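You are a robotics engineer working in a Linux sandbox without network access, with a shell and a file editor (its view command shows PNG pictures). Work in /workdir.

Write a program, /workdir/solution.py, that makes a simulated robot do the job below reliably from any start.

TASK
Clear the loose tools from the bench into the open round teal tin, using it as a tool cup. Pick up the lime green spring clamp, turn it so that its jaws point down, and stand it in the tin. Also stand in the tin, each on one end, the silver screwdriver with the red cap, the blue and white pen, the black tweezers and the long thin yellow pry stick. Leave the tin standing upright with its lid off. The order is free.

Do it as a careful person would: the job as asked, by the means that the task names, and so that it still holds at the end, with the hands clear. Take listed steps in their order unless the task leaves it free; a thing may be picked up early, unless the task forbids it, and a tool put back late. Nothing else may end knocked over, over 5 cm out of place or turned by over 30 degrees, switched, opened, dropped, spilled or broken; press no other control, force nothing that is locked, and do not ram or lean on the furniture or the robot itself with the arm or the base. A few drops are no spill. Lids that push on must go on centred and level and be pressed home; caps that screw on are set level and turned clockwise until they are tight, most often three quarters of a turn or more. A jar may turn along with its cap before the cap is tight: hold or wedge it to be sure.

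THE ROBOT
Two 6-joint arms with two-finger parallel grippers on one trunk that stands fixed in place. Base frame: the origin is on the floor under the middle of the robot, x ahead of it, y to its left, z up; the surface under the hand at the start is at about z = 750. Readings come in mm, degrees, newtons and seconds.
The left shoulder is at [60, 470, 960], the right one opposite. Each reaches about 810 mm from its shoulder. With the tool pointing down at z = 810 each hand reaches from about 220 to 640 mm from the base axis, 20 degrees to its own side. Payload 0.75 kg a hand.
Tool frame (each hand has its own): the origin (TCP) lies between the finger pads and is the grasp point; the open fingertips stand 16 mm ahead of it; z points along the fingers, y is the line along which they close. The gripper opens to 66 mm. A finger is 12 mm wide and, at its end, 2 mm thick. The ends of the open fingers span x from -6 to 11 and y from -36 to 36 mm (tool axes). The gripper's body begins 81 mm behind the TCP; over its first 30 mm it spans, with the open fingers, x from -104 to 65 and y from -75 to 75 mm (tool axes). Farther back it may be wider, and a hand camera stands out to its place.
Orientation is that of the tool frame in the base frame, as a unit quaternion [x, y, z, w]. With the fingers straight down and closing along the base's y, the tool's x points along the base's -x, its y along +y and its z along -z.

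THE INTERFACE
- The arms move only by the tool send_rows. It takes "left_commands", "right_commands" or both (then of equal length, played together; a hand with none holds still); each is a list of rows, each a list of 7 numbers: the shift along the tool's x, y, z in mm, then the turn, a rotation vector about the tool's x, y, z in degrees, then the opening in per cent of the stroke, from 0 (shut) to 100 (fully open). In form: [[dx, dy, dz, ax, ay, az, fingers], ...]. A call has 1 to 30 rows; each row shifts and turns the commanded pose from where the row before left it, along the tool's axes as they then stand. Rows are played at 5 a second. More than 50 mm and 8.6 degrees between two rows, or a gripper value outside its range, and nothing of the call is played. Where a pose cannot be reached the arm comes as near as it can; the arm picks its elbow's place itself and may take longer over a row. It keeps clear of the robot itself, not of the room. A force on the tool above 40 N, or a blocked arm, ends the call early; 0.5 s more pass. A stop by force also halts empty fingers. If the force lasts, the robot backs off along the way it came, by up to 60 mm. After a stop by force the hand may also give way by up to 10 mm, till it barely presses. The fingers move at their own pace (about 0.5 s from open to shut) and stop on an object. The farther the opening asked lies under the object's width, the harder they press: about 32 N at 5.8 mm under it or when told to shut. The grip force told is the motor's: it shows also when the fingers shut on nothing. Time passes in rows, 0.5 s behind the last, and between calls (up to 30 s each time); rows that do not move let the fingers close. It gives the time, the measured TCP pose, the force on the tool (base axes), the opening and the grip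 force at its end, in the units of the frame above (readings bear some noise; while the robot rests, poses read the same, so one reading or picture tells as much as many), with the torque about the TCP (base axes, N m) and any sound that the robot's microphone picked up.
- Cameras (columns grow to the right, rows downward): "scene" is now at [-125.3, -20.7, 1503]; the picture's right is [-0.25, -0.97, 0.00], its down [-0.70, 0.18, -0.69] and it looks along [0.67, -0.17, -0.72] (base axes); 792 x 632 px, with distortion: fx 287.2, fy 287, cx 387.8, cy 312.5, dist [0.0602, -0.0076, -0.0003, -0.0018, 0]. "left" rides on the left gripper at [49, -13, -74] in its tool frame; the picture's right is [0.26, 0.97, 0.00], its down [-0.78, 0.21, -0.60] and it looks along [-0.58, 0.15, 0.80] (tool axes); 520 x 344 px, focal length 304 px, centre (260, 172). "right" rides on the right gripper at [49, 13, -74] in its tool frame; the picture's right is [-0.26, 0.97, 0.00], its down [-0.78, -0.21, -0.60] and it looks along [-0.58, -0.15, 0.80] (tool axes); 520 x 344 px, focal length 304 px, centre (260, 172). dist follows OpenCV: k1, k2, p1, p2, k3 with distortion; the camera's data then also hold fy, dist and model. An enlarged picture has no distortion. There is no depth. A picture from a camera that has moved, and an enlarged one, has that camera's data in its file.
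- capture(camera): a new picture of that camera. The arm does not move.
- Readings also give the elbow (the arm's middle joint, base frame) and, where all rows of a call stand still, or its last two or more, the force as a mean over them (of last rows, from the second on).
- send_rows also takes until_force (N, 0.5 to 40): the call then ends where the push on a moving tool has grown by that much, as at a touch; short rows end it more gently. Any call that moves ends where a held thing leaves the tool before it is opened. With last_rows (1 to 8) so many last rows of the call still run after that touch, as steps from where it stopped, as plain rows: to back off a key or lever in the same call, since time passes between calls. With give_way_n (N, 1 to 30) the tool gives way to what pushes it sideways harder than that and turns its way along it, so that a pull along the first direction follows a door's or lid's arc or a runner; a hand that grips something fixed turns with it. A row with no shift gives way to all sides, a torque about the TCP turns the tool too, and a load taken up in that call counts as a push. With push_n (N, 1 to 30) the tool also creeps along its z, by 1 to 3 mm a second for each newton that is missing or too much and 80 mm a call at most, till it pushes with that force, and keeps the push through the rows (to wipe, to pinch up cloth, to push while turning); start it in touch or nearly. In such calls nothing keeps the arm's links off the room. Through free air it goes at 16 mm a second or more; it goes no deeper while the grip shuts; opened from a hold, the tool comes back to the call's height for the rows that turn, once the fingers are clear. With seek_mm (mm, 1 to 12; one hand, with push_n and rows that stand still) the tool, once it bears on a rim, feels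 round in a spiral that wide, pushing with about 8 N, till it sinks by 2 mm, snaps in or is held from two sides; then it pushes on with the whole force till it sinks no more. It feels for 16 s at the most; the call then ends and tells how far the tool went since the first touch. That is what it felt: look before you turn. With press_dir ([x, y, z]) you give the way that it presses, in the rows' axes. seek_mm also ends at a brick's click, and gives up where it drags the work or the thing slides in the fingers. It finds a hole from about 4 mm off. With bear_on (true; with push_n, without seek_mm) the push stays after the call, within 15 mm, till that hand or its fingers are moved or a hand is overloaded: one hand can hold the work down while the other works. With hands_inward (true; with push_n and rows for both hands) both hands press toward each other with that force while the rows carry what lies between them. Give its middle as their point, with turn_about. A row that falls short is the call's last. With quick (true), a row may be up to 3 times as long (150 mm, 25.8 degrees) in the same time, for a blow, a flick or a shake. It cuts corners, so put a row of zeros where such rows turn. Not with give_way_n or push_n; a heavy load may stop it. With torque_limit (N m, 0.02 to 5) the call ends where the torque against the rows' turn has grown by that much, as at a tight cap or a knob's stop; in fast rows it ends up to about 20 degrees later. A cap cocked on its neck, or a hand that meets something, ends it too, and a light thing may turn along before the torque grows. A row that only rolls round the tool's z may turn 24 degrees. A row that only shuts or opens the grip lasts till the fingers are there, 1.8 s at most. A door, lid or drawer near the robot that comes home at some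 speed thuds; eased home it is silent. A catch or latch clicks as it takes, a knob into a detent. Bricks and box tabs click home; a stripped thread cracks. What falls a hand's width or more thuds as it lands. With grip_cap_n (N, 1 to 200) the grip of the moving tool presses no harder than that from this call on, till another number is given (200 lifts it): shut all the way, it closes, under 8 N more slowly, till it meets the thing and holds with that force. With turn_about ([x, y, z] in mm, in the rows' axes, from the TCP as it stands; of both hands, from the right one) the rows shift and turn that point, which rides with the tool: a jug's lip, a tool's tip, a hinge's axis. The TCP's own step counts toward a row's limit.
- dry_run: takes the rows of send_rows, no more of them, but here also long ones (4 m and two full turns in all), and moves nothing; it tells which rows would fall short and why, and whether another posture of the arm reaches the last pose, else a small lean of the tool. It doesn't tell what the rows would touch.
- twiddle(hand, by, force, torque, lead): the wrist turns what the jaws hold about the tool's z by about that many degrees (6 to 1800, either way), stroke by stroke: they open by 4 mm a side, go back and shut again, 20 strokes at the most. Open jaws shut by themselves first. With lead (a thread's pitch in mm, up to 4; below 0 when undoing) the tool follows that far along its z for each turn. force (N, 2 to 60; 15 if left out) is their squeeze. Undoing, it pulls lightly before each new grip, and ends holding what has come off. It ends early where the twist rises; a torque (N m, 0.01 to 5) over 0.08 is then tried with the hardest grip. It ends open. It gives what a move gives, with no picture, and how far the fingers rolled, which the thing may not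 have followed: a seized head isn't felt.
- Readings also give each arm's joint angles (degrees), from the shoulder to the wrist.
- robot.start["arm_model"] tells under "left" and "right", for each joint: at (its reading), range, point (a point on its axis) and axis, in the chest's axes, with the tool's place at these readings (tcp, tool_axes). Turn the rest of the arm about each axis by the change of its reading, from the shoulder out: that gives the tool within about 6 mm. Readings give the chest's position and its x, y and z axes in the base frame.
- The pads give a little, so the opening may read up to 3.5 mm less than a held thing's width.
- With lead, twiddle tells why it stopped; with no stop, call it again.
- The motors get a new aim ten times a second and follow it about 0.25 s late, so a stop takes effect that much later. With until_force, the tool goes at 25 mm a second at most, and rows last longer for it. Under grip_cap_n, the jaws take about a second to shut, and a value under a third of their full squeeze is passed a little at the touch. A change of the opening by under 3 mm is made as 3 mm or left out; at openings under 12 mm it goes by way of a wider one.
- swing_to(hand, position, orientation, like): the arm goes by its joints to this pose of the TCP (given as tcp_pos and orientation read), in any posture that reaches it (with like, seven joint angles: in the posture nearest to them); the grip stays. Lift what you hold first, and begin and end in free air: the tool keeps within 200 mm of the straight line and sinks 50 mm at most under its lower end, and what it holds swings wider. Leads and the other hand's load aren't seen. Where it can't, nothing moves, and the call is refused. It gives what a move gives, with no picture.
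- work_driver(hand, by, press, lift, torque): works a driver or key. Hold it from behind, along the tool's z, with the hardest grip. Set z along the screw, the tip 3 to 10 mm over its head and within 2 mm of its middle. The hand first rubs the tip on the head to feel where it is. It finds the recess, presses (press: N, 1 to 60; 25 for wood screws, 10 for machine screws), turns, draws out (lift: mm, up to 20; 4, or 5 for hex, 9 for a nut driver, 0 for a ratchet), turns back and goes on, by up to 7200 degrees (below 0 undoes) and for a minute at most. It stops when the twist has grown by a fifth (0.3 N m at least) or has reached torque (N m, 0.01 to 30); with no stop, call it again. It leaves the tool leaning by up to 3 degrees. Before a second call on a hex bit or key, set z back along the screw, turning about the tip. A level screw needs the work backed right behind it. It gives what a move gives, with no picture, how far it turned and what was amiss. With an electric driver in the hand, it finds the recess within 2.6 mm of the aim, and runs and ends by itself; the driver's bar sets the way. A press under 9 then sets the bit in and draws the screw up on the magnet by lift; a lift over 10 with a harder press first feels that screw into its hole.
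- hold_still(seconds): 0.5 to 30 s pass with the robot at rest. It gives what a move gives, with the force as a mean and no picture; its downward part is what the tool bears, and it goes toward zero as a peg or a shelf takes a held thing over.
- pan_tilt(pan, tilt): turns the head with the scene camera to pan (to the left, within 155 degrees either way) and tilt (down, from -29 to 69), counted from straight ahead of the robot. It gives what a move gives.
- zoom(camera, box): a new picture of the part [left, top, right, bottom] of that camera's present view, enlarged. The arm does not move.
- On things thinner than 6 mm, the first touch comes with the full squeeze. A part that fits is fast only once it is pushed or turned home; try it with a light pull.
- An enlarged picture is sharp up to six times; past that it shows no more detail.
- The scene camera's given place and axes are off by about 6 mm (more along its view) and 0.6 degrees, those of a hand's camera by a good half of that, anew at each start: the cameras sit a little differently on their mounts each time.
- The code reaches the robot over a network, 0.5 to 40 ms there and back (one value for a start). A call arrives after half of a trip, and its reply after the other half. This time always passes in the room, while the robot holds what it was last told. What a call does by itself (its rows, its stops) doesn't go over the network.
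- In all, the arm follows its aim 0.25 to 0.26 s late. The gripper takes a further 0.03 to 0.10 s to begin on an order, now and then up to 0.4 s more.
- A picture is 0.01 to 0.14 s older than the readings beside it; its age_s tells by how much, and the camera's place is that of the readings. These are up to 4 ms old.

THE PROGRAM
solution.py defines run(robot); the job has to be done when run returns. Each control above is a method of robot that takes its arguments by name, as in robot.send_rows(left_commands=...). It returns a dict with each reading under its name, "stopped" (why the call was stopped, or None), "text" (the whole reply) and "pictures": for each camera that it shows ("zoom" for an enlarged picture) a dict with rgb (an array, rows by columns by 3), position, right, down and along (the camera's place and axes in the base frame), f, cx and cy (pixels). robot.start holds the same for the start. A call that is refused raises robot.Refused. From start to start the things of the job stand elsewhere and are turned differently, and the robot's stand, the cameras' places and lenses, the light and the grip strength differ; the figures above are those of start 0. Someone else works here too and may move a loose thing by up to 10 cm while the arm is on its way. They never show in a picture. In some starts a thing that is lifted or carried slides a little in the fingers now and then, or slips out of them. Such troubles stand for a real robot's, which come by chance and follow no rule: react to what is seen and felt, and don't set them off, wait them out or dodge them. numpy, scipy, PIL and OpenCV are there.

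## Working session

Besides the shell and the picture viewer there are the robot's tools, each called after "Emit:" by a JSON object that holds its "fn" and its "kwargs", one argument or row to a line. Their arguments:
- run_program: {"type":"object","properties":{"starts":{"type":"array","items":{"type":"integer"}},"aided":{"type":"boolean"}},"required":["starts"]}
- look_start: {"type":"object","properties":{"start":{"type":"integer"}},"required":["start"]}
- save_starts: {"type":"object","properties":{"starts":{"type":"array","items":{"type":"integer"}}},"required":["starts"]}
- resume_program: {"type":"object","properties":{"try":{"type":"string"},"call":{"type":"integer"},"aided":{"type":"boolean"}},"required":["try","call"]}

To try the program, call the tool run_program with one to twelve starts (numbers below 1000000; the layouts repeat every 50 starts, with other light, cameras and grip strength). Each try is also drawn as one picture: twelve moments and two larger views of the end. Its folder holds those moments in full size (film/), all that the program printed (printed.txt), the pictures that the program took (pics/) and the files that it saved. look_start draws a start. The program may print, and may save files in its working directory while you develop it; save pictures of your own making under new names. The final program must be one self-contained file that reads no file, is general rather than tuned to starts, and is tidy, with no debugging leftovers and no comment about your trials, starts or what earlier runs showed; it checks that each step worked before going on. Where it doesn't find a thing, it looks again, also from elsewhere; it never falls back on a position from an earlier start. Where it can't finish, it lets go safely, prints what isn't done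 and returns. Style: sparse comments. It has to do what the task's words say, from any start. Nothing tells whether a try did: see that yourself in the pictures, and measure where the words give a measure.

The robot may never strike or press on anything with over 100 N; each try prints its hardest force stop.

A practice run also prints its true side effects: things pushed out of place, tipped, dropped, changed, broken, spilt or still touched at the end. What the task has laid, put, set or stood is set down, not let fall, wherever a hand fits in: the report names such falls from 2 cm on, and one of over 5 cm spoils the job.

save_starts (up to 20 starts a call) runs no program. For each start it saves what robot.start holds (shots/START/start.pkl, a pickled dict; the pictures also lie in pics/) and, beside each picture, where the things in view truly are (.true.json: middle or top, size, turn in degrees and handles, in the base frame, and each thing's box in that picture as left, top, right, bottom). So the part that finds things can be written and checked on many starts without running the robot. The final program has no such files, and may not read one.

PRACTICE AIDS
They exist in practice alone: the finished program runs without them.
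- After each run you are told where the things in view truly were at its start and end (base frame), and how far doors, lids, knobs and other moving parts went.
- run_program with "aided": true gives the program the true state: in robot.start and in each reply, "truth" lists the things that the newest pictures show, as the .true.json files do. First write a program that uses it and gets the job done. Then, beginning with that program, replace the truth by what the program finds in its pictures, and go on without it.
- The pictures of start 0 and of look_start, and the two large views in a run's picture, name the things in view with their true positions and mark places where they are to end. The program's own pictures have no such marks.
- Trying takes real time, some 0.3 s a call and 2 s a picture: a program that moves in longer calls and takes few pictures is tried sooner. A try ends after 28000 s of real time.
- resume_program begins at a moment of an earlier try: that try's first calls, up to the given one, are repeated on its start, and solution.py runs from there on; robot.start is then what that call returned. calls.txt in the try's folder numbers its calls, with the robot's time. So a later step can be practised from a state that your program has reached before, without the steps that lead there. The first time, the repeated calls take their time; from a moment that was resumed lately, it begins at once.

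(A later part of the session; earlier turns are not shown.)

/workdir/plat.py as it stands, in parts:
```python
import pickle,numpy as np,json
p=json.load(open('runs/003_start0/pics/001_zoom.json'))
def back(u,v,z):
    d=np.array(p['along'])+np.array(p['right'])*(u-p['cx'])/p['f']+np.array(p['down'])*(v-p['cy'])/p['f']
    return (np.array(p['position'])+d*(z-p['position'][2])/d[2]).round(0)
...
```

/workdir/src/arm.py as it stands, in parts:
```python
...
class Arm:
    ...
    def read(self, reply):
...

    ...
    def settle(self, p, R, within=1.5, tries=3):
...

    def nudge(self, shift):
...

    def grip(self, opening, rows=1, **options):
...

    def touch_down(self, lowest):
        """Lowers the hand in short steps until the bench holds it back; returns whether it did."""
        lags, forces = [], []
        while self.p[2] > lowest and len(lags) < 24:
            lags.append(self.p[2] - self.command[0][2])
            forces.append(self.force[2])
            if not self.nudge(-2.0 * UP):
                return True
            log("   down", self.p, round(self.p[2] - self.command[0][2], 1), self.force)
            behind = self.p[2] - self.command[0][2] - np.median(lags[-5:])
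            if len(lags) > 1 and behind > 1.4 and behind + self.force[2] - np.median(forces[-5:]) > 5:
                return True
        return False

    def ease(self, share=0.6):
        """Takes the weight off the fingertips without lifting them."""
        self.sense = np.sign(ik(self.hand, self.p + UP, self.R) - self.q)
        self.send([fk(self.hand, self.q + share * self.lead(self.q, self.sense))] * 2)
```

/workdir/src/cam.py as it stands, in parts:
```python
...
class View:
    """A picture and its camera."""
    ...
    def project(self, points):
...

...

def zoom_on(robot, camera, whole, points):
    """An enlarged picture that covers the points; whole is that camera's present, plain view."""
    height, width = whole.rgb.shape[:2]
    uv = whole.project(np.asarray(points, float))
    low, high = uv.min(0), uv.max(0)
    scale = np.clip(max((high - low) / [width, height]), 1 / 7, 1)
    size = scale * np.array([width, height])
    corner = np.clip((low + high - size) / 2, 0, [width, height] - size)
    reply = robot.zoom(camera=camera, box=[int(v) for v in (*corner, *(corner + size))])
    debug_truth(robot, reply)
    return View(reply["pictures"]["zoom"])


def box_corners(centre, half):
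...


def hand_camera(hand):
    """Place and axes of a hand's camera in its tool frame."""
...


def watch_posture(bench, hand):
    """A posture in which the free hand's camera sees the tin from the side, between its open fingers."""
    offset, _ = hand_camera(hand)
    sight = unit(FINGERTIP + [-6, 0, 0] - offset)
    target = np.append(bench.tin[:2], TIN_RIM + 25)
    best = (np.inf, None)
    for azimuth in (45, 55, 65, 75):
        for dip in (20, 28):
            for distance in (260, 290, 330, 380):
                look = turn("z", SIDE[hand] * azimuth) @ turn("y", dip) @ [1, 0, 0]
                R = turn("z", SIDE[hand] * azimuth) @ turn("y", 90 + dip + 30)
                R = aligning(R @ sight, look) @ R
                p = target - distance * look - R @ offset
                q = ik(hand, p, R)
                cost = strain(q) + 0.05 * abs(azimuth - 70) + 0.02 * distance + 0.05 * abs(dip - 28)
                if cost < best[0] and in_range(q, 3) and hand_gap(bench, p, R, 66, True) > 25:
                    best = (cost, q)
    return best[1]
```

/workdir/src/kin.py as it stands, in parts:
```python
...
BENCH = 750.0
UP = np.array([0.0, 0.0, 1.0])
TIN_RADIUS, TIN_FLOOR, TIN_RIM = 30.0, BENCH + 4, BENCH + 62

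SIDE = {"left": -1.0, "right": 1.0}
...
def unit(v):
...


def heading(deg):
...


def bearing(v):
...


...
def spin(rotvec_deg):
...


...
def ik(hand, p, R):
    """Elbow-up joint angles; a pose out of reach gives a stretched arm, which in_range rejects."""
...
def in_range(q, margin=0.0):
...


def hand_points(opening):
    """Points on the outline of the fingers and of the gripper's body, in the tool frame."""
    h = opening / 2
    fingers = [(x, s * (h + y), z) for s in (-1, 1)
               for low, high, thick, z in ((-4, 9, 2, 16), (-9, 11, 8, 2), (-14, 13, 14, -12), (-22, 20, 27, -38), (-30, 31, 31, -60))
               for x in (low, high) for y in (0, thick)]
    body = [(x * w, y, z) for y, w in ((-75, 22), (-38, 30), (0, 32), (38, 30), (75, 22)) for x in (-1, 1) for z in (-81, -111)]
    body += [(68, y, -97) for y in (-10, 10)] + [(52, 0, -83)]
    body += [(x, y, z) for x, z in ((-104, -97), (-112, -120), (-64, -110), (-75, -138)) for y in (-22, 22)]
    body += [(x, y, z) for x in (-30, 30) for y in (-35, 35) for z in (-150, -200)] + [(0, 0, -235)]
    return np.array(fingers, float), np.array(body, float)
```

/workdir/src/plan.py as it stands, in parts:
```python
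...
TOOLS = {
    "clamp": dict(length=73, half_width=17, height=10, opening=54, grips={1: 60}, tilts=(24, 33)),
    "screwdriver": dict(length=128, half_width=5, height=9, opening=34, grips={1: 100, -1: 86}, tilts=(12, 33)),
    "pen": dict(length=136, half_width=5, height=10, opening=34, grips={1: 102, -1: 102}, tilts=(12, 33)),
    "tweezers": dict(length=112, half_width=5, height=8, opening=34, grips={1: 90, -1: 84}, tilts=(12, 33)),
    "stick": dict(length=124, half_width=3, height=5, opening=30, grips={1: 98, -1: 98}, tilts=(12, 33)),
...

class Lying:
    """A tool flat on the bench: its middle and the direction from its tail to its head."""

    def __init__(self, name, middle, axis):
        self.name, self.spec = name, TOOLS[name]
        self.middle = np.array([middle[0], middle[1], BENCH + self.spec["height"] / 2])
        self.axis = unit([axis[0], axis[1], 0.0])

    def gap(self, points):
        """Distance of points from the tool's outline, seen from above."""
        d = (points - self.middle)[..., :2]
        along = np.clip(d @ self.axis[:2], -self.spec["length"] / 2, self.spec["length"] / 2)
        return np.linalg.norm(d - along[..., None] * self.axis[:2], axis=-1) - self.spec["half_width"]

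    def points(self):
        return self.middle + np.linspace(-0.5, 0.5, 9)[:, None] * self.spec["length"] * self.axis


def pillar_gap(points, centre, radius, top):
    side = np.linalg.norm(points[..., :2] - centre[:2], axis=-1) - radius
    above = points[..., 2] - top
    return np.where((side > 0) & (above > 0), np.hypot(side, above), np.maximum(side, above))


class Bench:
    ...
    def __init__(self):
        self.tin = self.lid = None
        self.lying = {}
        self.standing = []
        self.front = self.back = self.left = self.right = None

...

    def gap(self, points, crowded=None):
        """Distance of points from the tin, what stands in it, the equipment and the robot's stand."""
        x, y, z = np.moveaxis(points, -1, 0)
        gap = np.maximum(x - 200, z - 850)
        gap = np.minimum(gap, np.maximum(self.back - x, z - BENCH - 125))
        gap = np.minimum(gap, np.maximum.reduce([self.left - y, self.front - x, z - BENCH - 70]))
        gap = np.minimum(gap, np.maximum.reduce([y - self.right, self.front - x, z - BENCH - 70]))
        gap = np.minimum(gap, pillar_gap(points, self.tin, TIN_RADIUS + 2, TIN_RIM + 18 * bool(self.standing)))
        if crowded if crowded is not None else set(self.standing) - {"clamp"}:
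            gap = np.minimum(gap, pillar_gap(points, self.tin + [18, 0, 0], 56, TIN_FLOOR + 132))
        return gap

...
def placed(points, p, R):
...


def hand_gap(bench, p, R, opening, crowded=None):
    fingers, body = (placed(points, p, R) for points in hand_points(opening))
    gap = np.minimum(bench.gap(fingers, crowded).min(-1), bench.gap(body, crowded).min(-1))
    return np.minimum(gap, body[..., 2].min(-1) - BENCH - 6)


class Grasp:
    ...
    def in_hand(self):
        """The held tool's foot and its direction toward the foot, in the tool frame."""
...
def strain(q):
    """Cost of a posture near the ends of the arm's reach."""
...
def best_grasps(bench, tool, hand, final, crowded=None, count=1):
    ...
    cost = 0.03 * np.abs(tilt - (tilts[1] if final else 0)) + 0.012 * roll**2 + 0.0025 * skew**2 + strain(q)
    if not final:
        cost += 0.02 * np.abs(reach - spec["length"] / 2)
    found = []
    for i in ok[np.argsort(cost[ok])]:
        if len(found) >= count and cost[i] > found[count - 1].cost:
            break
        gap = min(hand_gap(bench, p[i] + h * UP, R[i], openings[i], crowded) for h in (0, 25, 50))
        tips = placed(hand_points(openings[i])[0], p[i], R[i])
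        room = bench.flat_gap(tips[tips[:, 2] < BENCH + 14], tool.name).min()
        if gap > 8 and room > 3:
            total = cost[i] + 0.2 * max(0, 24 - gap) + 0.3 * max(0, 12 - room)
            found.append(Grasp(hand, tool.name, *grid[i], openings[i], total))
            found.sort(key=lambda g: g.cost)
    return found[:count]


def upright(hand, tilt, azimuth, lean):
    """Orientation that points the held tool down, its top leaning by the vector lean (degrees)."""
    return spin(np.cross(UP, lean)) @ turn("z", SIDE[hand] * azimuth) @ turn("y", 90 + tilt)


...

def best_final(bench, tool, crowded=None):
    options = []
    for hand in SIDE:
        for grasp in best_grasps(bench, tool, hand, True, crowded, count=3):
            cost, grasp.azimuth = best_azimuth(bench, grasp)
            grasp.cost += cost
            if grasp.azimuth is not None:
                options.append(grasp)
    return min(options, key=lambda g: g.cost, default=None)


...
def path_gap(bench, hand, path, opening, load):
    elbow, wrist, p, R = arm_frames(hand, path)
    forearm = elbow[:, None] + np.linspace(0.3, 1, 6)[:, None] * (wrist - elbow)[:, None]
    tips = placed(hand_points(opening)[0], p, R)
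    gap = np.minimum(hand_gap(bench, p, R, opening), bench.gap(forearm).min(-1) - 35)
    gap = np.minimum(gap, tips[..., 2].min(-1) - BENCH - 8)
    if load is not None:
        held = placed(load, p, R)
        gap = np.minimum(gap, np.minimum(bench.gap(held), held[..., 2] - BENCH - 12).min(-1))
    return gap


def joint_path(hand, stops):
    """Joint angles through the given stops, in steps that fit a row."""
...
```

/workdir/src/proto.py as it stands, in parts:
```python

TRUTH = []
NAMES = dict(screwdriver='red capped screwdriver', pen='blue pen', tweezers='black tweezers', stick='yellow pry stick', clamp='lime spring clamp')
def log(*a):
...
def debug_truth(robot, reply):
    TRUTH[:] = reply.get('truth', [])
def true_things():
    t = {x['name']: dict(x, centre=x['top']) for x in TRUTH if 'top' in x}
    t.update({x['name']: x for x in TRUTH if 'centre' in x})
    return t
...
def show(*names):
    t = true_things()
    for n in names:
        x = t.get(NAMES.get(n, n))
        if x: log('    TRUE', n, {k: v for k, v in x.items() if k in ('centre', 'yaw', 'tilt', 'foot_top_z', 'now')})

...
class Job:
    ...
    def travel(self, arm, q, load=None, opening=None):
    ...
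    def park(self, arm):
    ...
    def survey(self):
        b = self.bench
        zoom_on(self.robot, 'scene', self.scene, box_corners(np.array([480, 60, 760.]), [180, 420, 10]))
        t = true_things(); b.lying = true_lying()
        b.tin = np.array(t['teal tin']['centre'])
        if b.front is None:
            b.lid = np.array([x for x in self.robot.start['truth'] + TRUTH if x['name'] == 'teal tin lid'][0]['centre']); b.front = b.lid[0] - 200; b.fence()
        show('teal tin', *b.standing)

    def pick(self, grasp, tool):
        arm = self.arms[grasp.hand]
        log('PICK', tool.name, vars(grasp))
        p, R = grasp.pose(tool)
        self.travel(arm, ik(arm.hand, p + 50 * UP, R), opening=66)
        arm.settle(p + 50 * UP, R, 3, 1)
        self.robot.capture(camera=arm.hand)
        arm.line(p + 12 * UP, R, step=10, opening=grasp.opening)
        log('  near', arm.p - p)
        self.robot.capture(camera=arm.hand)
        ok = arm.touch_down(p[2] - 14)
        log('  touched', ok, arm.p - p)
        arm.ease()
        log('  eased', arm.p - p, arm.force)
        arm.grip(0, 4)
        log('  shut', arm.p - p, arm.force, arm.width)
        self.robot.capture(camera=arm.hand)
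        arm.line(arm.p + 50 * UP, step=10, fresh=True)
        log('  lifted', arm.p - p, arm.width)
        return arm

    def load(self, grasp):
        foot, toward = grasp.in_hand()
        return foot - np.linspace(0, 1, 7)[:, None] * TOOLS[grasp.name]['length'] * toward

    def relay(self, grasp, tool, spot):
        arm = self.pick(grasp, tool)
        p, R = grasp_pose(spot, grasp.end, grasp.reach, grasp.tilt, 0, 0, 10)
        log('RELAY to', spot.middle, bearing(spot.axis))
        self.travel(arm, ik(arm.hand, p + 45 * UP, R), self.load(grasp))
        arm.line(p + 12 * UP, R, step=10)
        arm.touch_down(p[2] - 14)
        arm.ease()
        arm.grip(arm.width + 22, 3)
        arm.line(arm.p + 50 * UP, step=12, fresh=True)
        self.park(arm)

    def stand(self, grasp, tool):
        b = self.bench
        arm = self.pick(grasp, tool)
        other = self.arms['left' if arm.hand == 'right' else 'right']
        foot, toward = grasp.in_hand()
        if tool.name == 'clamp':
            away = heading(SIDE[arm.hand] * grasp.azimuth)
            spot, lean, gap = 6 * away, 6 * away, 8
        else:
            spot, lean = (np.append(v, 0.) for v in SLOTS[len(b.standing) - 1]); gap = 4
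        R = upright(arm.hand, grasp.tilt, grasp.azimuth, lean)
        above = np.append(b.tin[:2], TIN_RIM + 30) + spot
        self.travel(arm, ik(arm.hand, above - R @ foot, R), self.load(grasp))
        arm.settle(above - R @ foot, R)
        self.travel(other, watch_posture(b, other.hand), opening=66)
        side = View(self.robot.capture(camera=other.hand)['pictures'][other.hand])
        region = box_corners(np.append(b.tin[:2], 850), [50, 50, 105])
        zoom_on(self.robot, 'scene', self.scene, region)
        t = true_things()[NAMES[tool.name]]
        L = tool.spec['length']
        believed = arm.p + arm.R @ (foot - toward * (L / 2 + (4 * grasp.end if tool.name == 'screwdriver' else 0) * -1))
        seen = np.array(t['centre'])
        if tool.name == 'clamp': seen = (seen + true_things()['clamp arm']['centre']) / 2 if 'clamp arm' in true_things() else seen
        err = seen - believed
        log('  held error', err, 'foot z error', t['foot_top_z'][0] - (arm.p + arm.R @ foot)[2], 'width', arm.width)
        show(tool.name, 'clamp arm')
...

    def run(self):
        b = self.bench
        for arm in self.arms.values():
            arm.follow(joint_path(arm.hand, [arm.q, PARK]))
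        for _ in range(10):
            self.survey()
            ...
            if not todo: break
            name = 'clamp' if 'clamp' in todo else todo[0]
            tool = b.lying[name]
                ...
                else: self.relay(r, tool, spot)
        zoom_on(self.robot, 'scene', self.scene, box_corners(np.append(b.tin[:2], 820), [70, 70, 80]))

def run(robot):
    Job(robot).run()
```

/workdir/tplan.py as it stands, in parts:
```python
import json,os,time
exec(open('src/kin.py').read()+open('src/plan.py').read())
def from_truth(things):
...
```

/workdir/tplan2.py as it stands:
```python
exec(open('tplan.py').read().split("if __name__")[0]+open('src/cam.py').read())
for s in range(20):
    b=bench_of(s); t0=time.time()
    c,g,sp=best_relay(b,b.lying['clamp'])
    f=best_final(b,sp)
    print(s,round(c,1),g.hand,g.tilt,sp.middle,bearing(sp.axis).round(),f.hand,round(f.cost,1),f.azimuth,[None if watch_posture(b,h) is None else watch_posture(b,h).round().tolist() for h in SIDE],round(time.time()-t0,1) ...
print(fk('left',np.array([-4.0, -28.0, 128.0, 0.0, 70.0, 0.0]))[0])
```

View /workdir/v/a.png

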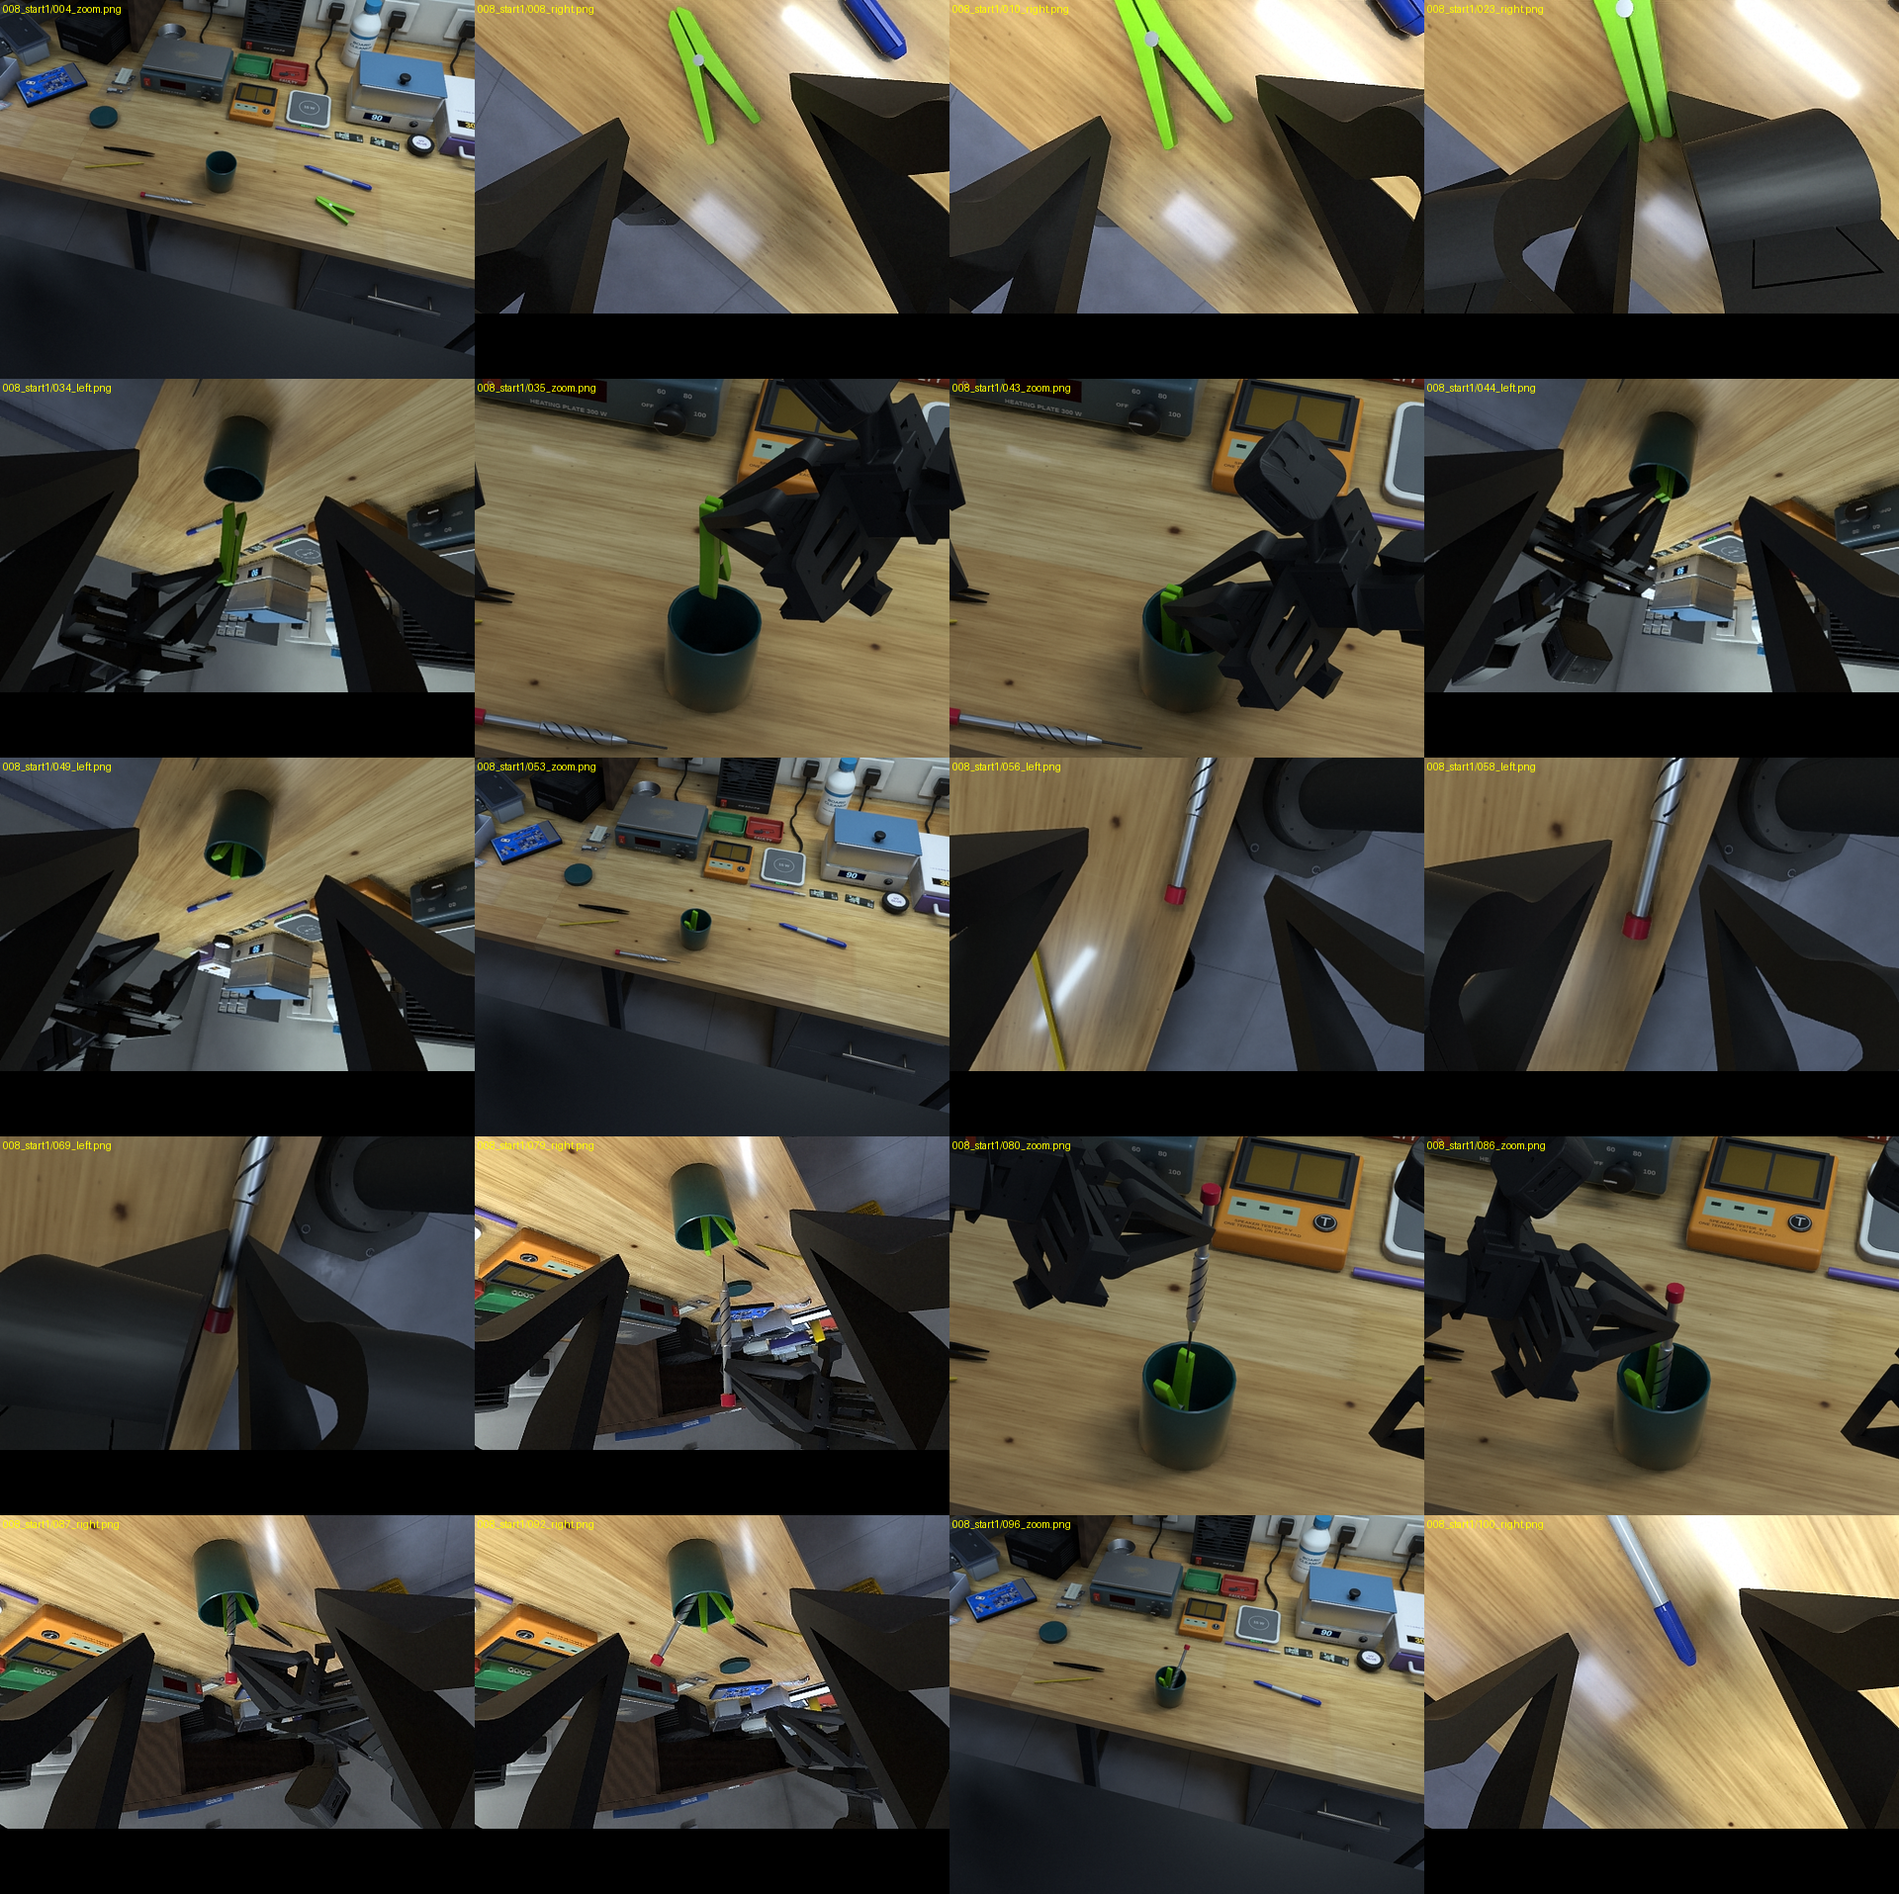

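```bash
cd /workdir; df -h . | tail -1; python3 - <<'E'
s=open('src/kin.py').read()
i=s.index('def hand_points')
s=s[:i]+'''def hand_boxes(opening):
    """Boxes round the fingers and round the gripper's body: rows of x from, x to, half width, z from, z to."""
    h = opening / 2
    fingers = [(-5, 9, h + 4, 10, 16), (-9, 11, h + 8, 2, 10), (-14, 13, h + 14, -12, 2),
               (-18, 16, h + 21, -25, -12), (-22, 20, h + 27, -40, -25), (-30, 31, h + 32, -81, -40)]
    body = [(-28, 28, 75, -111, -81), (30, 68, 10, -110, -88), (-108, -30, 22, -138, -96), (-32, 32, 36, -235, -111)]
    return np.array(fingers, float), np.array(body, float)


def box_points(boxes):
    return np.array([(x, y, z) for x0, x1, half, z0, z1 in boxes for x in (x0, x1) for z in (z0, z1)
                     for y in np.linspace(-half, half, 2 + int(half / 22))])


def box_gap(boxes, points):
    """Distance of points, given in the tool frame, from the nearest box."""
    x, y, z = (points[..., i, None] for i in range(3))
    x0, x1, half, z0, z1 = boxes.T
    outside = np.stack([np.maximum(x0 - x, x - x1), np.abs(y) - half, np.maximum(z0 - z, z - z1)])
    return (np.linalg.norm(np.maximum(outside, 0), axis=0) + np.minimum(outside.max(0), 0)).min(-1)
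'''
s=s.replace("TIN_RADIUS, TIN_FLOOR, TIN_RIM = 30.0, BENCH + 4, BENCH + 62","TIN_RADIUS, TIN_BORE, TIN_FLOOR, TIN_RIM = 30.0, 28.0, BENCH + 3, BENCH + 62")
open('src/kin.py','w').write(s)
s=open('src/plan.py').read()
s=s.replace('''def pillar_gap(''','''class Upright:
    """A tool on its end: its foot, the direction up along it and, for the clamp, the direction across it."""

    def __init__(self, name, end, foot, rise, across=None):
        self.name, self.spec, self.end = name, TOOLS[name], end
        self.foot, self.rise, self.across = foot, unit(rise), across

    def points(self):
        along = np.arange(2, self.spec["length"] + 1, 4.0)[:, None]
        line = self.foot + along * self.rise
        if self.name != "clamp":
            return line
        spread = np.interp(along, *CLAMP_ARM) * self.across
        return np.concatenate([line - spread, line[:12], line + spread])


def pillar_gap(''')
s=s.replace('''class Lying:''','''CLAMP_ARM = ((0, 29, 73), (2.5, 4.5, 15))


class Lying:''').replace('''}


CLAMP_ARM''','''}
CLAMP_ARM''')
s=s.replace("self.standing = []","self.standing = {}")
s=s.replace('''    def gap(self, points, crowded=None):
        """Distance of points from the tin, what stands in it, the equipment and the robot's stand."""''','''    def contents(self, above=-np.inf):
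        """Points along the tools in the tin, and the tools' half thickness there."""
        rows = [np.append(p, min(t.spec["half_width"], 5)) for t in self.standing.values() for p in t.points() if p[2] > above]
        rows = np.array(rows).reshape(-1, 4)
        return rows[:, :3], rows[:, 3]

    def gap(self, points, crowded=False):
        """Distance of points from the tin, the equipment and the robot's stand.
        Crowded adds the room that the tools will take up when the tin is full."""''')
s=s.replace('''TIN_RIM + 18 * bool(self.standing)))
        if crowded if crowded is not None else set(self.standing) - {"clamp"}:''','''TIN_RIM))
        if crowded:''')
s=s.replace('''def hand_gap(bench, p, R, opening, crowded=None):
    fingers, body = (placed(points, p, R) for points in hand_points(opening))
    gap = np.minimum(bench.gap(fingers, crowded).min(-1), bench.gap(body, crowded).min(-1))
    return np.minimum(gap, body[..., 2].min(-1) - BENCH - 6)
''','''def contents_gap(bench, p, R, opening):
    points, radius = bench.contents(above=TIN_RIM)
    if not len(points):
        return np.full(p.shape[:-1], np.inf)
    return (box_gap(np.concatenate(hand_boxes(opening)), (points[::2] - p[..., None, :]) @ R) - radius[::2]).min(-1)


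def hand_gap(bench, p, R, opening, crowded=False):
    fingers, body = (placed(box_points(boxes), p, R) for boxes in hand_boxes(opening))
    gap = np.minimum(bench.gap(fingers, crowded).min(-1), bench.gap(body, crowded).min(-1))
    gap = np.minimum(gap, contents_gap(bench, p, R, opening) - 6)
    return np.minimum(gap, body[..., 2].min(-1) - BENCH - 4)
''')
s=s.replace("crowded=None","crowded=False")
s=s.replace("hand_points(openings[i])[0]","box_points(hand_boxes(openings[i])[0])").replace("hand_points(opening)[0]","box_points(hand_boxes(opening)[0][:1])")
s=s.replace('''        gap = np.minimum(gap, np.minimum(bench.gap(held), held[..., 2] - BENCH - 12).min(-1))
''','''        gap = np.minimum(gap, np.minimum(bench.gap(held), held[..., 2] - BENCH - 12).min(-1))
        points, _ = bench.contents(above=TIN_RIM)
        if len(points):
            gap = np.minimum(gap, np.linalg.norm(held[:, :, None] - points, axis=-1).min((1, 2)) - 12)
''')
s=s.replace('''def upright(hand, tilt, azimuth, lean):
    """Orientation that points the held tool down, its top leaning by the vector lean (degrees)."""
    return spin(np.cross(UP, lean)) @''','''def upright(hand, tilt, azimuth, lean):
    """Orientation that points the held tool down, its top leaning by the level vector lean."""
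    return spin(np.cross(UP, lean)) @''')
s=s.replace('''def best_final(''','''def way_in(bench, grasp, blocked=()):
    """A line into the tin for the held tool, as its foot's place on the floor and the hand's orientation.
    The clamp goes against the wall; the others pass it and lean away from the robot and from the hands."""
    floor = np.append(bench.tin[:2], TIN_FLOOR)
    spec = TOOLS[grasp.name]
    steps = np.arange(-21, 22, 3.0)
    if grasp.name == "clamp":
        away = heading(SIDE[grasp.hand] * grasp.azimuth)
        leans, radius, liked = np.array([9 * away]), 8, 7 * away
    else:
        leans = np.array([size * heading(way) for size in (8, 13, 18) for way in range(-60, 61, 15)])
        radius, liked = min(spec["half_width"], 4), np.zeros(3)
    feet = np.array([(x, y, 0) for x in steps for y in steps]) + liked
    feet = feet[np.linalg.norm(feet, axis=1) < TIN_BORE - radius - 3]
    turns = upright(grasp.hand, grasp.tilt, grasp.azimuth, leans)
    foot, R = np.repeat(feet, len(turns), 0), np.tile(turns, (len(feet), 1, 1))
    held, toward = grasp.in_hand()
    rise = -R @ toward
    depth = TIN_RIM - TIN_FLOOR
    mouth = (foot + rise * depth / rise[:, 2:])[:, :2]
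    wall = TIN_BORE - radius - np.maximum(np.linalg.norm(foot, axis=1), np.linalg.norm(mouth, axis=1))
    cost = 1.2 * np.maximum(0, 7 - wall) + 5 * np.maximum(0, 3 - wall)

    points, thickness = bench.contents()
    if len(points):
        d = points - (floor + foot)[:, None]
        apart = np.linalg.norm(np.cross(d, rise[:, None]), axis=-1) - thickness - radius
        cost += np.maximum(0, 7 - (apart + np.maximum(0, TIN_FLOOR + 10 - points[:, 2])).min(1))
    p = floor + foot - R @ held
    for lift in (0, 25, 50):
        cost += 0.25 * np.maximum(0, 12 - contents_gap(bench, p + lift * rise, R, 2 * spec["half_width"] + 12))
    for spot in blocked:
        cost += np.maximum(0, 10 - np.linalg.norm(np.cross(spot - floor - foot, rise), axis=-1))

    if grasp.name == "clamp":
        cost += 0.3 * np.linalg.norm(foot - liked, axis=1)
    else:
        way = unit(rise[:, :2])
        ahead = (foot[:, :2] * way).sum(1)
        fall = np.sqrt(ahead**2 + (TIN_BORE - radius)**2 - (foot**2).sum(1)) - ahead
        cost += 0.08 * fall + 0.012 * np.abs(bearing(rise))
    q = ik(grasp.hand, p, R)
    cost += np.where(in_range(q) & in_range(ik(grasp.hand, p + 90 * rise, R)), strain(q), 100)
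    best = cost.argmin()
    return floor + foot[best], R[best], cost[best]


def best_final(''')
s=s.replace("p + 45 * UP, R[ok]","p + 45 * UP, R[ok]")
open('src/plan.py','w').write(s)

s=open('src/cam.py').read()
s=s.replace('''def zoom_on(robot, camera, whole, points):
    """An enlarged picture that covers the points; whole is that camera's present, plain view."""
    height, width = whole.rgb.shape[:2]
    uv = whole.project(np.asarray(points, float))
    low, high = uv.min(0), uv.max(0)''','''def zoom_on(robot, camera, whole, points, margin=0):
    """An enlarged picture that covers the points; whole is that camera's present, plain view."""
    height, width = whole.rgb.shape[:2]
    uv = whole.project(np.asarray(points, float))
    low, high = uv.min(0) - margin, uv.max(0) + margin''')
s=s.replace('''        for dip in (20, 28):''','''        for dip in (22, 30, 38):''').replace("0.05 * abs(dip - 28)","0.08 * abs(dip - 38)").replace("(45, 55, 65, 75):","(45, 55, 65, 75, 85):").replace("0.05 * abs(azimuth - 70)","0.05 * abs(azimuth - 80)")
s=s.replace('''def watch_posture''','''def hand_view(robot, arm):
    """The plain view of a hand's camera as it stands, without a picture of its own."""
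    view = View(robot.start["pictures"][arm.hand])
    offset, axes = hand_camera(arm.hand)
    view.position, view.axes = arm.p + arm.R @ offset, arm.R @ axes
    return view


def watch_posture''')
open('src/cam.py','w').write(s)

s=open('src/arm.py').read()
i=s.index('    def touch_down'); j=s.index('    def ease')
s=s[:i]+'''    def feel(self, way, distance, step=2.0):
        """Goes on downward in short steps until something holds the hand back; returns whether it did."""
        start, lags, forces = self.p, [], []
        while (self.p - start) @ way < distance and len(lags) < 8 + distance / step:
            lags.append(self.p[2] - self.command[0][2])
            forces.append(self.force[2])
            if not self.nudge(step * way):
                return True
            behind = self.p[2] - self.command[0][2] - np.median(lags[-5:])
            harder = self.force[2] - np.median(forces[-5:])
            FEEL.append((self.p, behind, harder))
            if len(lags) > 1 and behind > 1.2 and behind + harder > 5:
                return True
        return False

'''+s[j:]
open('src/arm.py','w').write(s)

s=open('src/proto.py').read()
s=s.replace("arm.touch_down(p[2] - 14)","arm.feel(-UP, 26)")
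s=s.replace("TRUTH = []","import pickle\nTRUTH = []\nFEEL = []\nMETA = []")
s=s.replace("    TRUTH[:] = reply.get('truth', [])\n","    TRUTH[:] = reply.get('truth', [])\ndef note(tag, **k):\n    META.append(dict(tag=tag, truth=list(TRUTH), **k)); pickle.dump(META, open('meta.pkl', 'wb'))\n")
s=s.replace('''        zoom_on(self.robot, 'scene', self.scene, box_corners(np.array([480, 60, 760.]), [180, 420, 10]))
''','''        for y in (-170, 280):
            zoom_on(self.robot, 'scene', self.scene, box_corners(np.array([490, y, 755.]), [200, 240, 0])); note('survey', standing=list(b.standing))
''')
s=s.replace("log('PICK', tool.name, vars(grasp))","log('PICK', tool.name, grasp.hand, np.array([grasp.end, grasp.tilt, grasp.roll, grasp.skew, grasp.cost]))")
s=s.replace('''        self.travel(arm, ik(arm.hand, p + 50 * UP, R), opening=66)
        arm.settle(p + 50 * UP, R, 3, 1)
        self.robot.capture(camera=arm.hand)
        arm.line(p + 12 * UP, R, step=10, opening=grasp.opening)
        log('  near', arm.p - p)
        self.robot.capture(camera=arm.hand)
''','''        self.travel(arm, ik(arm.hand, p + 50 * UP, R), opening=66)
        def look(tag):
            debug_truth(0, self.robot.capture(camera=arm.hand))
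            note(tag, name=tool.name, hand=arm.hand, p=arm.p, R=arm.R, width=arm.width, middle=tool.middle, axis=tool.axis, grasp=vars(grasp))
        look('hover')
        arm.line(p + 15 * UP, R, step=10, opening=grasp.opening)
        look('near')
''')
s=s.replace('''        log('  eased', arm.p - p, arm.force)
''','').replace('''        self.robot.capture(camera=arm.hand)
        arm.line(arm.p + 50 * UP, step=10, fresh=True)
''','''        arm.line(arm.p + 50 * UP, step=10, fresh=True)
        look('lifted')
''')
i=s.index("        foot, toward = grasp.in_hand()\n        if tool.name == 'clamp':"); j=s.index("    def run(self)")
s=s[:i]+'''        foot, toward = grasp.in_hand()
        self.travel(other, watch_posture(b, other.hand), opening=66)
        def pair(tag):
            k = dict(name=tool.name, hand=arm.hand, p=arm.p, R=arm.R, width=arm.width, grasp=vars(grasp), tin=b.tin, standing={n: vars(t) for n, t in b.standing.items()}, watch=(other.p, other.R))
            zoom_on(self.robot, other.hand, hand_view(self.robot, other), box_corners(np.append(b.tin[:2], 835), [35, 35, 85]), 15); note(tag + '_side', **k)
            zoom_on(self.robot, 'scene', self.scene, box_corners(np.append(b.tin[:2], 850), [45, 45, 100])); note(tag + '_scene', **k)
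        pair('empty')
        b.tin = np.array(true_things()['teal tin']['centre'])
        blocked = []
        err = None
        for attempt in range(4):
            spot, R, cost = way_in(b, grasp, blocked)
            rise = -R @ toward
            log('  way', spot - b.tin, bearing(rise), np.degrees(np.arccos(rise[2])), cost)
            above = spot + rise * (TIN_RIM + 26 - TIN_FLOOR) / rise[2]
            if err is None:
                self.travel(arm, ik(arm.hand, above - R @ foot, R), self.load(grasp))
                arm.settle(above - R @ foot, R)
                pair('held')
                if arm.width < 1: break
                t = true_things()[NAMES[tool.name]]
                L = tool.spec['length']
                believed = arm.p + arm.R @ (foot - toward * (L / 2 - (4 * grasp.end if tool.name == 'screwdriver' else 0)))
                seen = np.array(t['centre'])
                if tool.name == 'clamp': seen = (seen + true_things()['clamp arm']['centre']) / 2 if 'clamp arm' in true_things() else seen
                err = (seen - believed) * [1.5, 1.5, 1]
                log('  held error', seen - believed, 'foot z error', t['foot_top_z'][0] - (arm.p + arm.R @ foot)[2], 'width', arm.width)
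                show(tool.name)
            arm.settle(above - R @ foot - err, R)
            arm.line(above - R @ foot - err - 16 * rise, R, step=5)
            FEEL.clear()
            hit = arm.feel(-rise, 80, 3.0)
            at = arm.p + arm.R @ foot + err
            log('  felt', hit, at - spot, np.array([f[1] for f in FEEL]), np.array([f[2] for f in FEEL]))
            if at[2] < TIN_FLOOR + (18 if tool.name == 'clamp' else 10): break
            blocked.append(at)
            arm.line(above - R @ foot - err, R, step=10, fresh=True)
        arm.ease(0.2)
        pair('down'); show(tool.name)
        arm.grip(48 if tool.name == 'clamp' else arm.width + 12, 4)
        arm.line(arm.p - 45 * arm.R[:, 2] + 15 * UP, step=8, fresh=True)
        arm.line(arm.p - 30 * arm.R[:, 2] + 20 * UP, step=20)
        way = unit(rise * [1, 1, 0]); f = (spot - b.tin) * [1, 1, 0]
        fall = np.sqrt((f @ way)**2 + (17 if tool.name == 'clamp' else 24)**2 - f @ f) - f @ way
        b.standing[tool.name] = Upright(tool.name, grasp.end, spot, fall * way + 59 * UP, R[:, 1]); b.lying.pop(tool.name)
        self.park(arm)
        pair('stood')
        self.park(other)

'''+s[j:]
s=s.replace("name = 'clamp' if 'clamp' in todo else todo[0]","name = min(todo, key=['clamp', 'pen', 'tweezers', 'screwdriver', 'stick'].index)")
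s=s.replace("[70, 70, 80]))\n","[70, 70, 80])); note('end')\n")
s=s.replace("log('    TRUE', n, {k: v for k, v in x.items() if k in ('centre', 'yaw', 'tilt', 'foot_top_z', 'now')})","log('    TRUE', n, *[x.get(k) for k in ('centre', 'yaw', 'tilt', 'foot_top_z')])")
s=s.replace("    Job(robot).run()","    try: Job(robot).run()\n    finally: print('.' * 1500)")
open('src/proto.py','w').write(s)
E
cat src/{kin,plan,arm,cam,proto}.py > solution.py; python3 tplan2.py | cut -c1-150 | head -8
```

```text
/dev/vda        252G  1.5G   80G   2% /
0 0.6 right 0.0 [ 420. -132.  755.] 90.0 right 0.3 68 [[33.0, 33.0, 66.0, 20.0, 70.0, -52.0], [31.0, 30.0, 71.0, 21.0, 69.0, -55.0]] 0.4
1 0.9 right 0.0 [ 420. -165.  755.] -90.0 right 0.6 76 [[27.0, 11.0, 101.0, 23.0, 60.0, -63.0], [45.0, 31.0, 70.0, 18.0, 64.0, -40.0]] 0.2
2 3.8 right -24.0 [ 460. -165.  755.] -75.0 right 0.3 68 [[27.0, 30.0, 72.0, 21.0, 70.0, -59.0], [35.0, 41.0, 52.0, 19.0, 75.0, -48.0]] 0.4
3 1.2 right 12.0 [420.  35. 755.] -105.0 left 0.0 60 [[17.0, 35.0, 63.0, 22.0, 77.0, -67.0], [33.0, 52.0, 45.0, 33.0, 62.0, -58.0]] 0.3
4 0.5 right 0.0 [460. -92. 755.] -45.0 left 0.0 60 [[24.0, 33.0, 67.0, 22.0, 73.0, -61.0], [38.0, 42.0, 50.0, 16.0, 72.0, -35.0]] 0.3
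5 0.7 right 12.0 [460. -67. 755.] -45.0 left 0.0 60 [[22.0, 22.0, 84.0, 23.0, 67.0, -65.0], [40.0, 45.0, 44.0, 18.0, 77.0, -42.0]] 0.3
6 1.1 right 0.0 [ 370. -140.  755.] -75.0 left 0.4 68 [[36.0, 12.0, 100.0, 22.0, 57.0, -54.0], [43.0, 19.0, 88.0, 20.0, 58.0, -45.0]] 0.3
7 0.7 right 0.0 [ 420. -115.  755.] -75.0 left 0.3 60 [[10.0, 29.0, 73.0, 23.0, 76.0, -75.0], [43.0, 52.0, 44.0, 24.0, 53.0, -37.0]] 0.2
```

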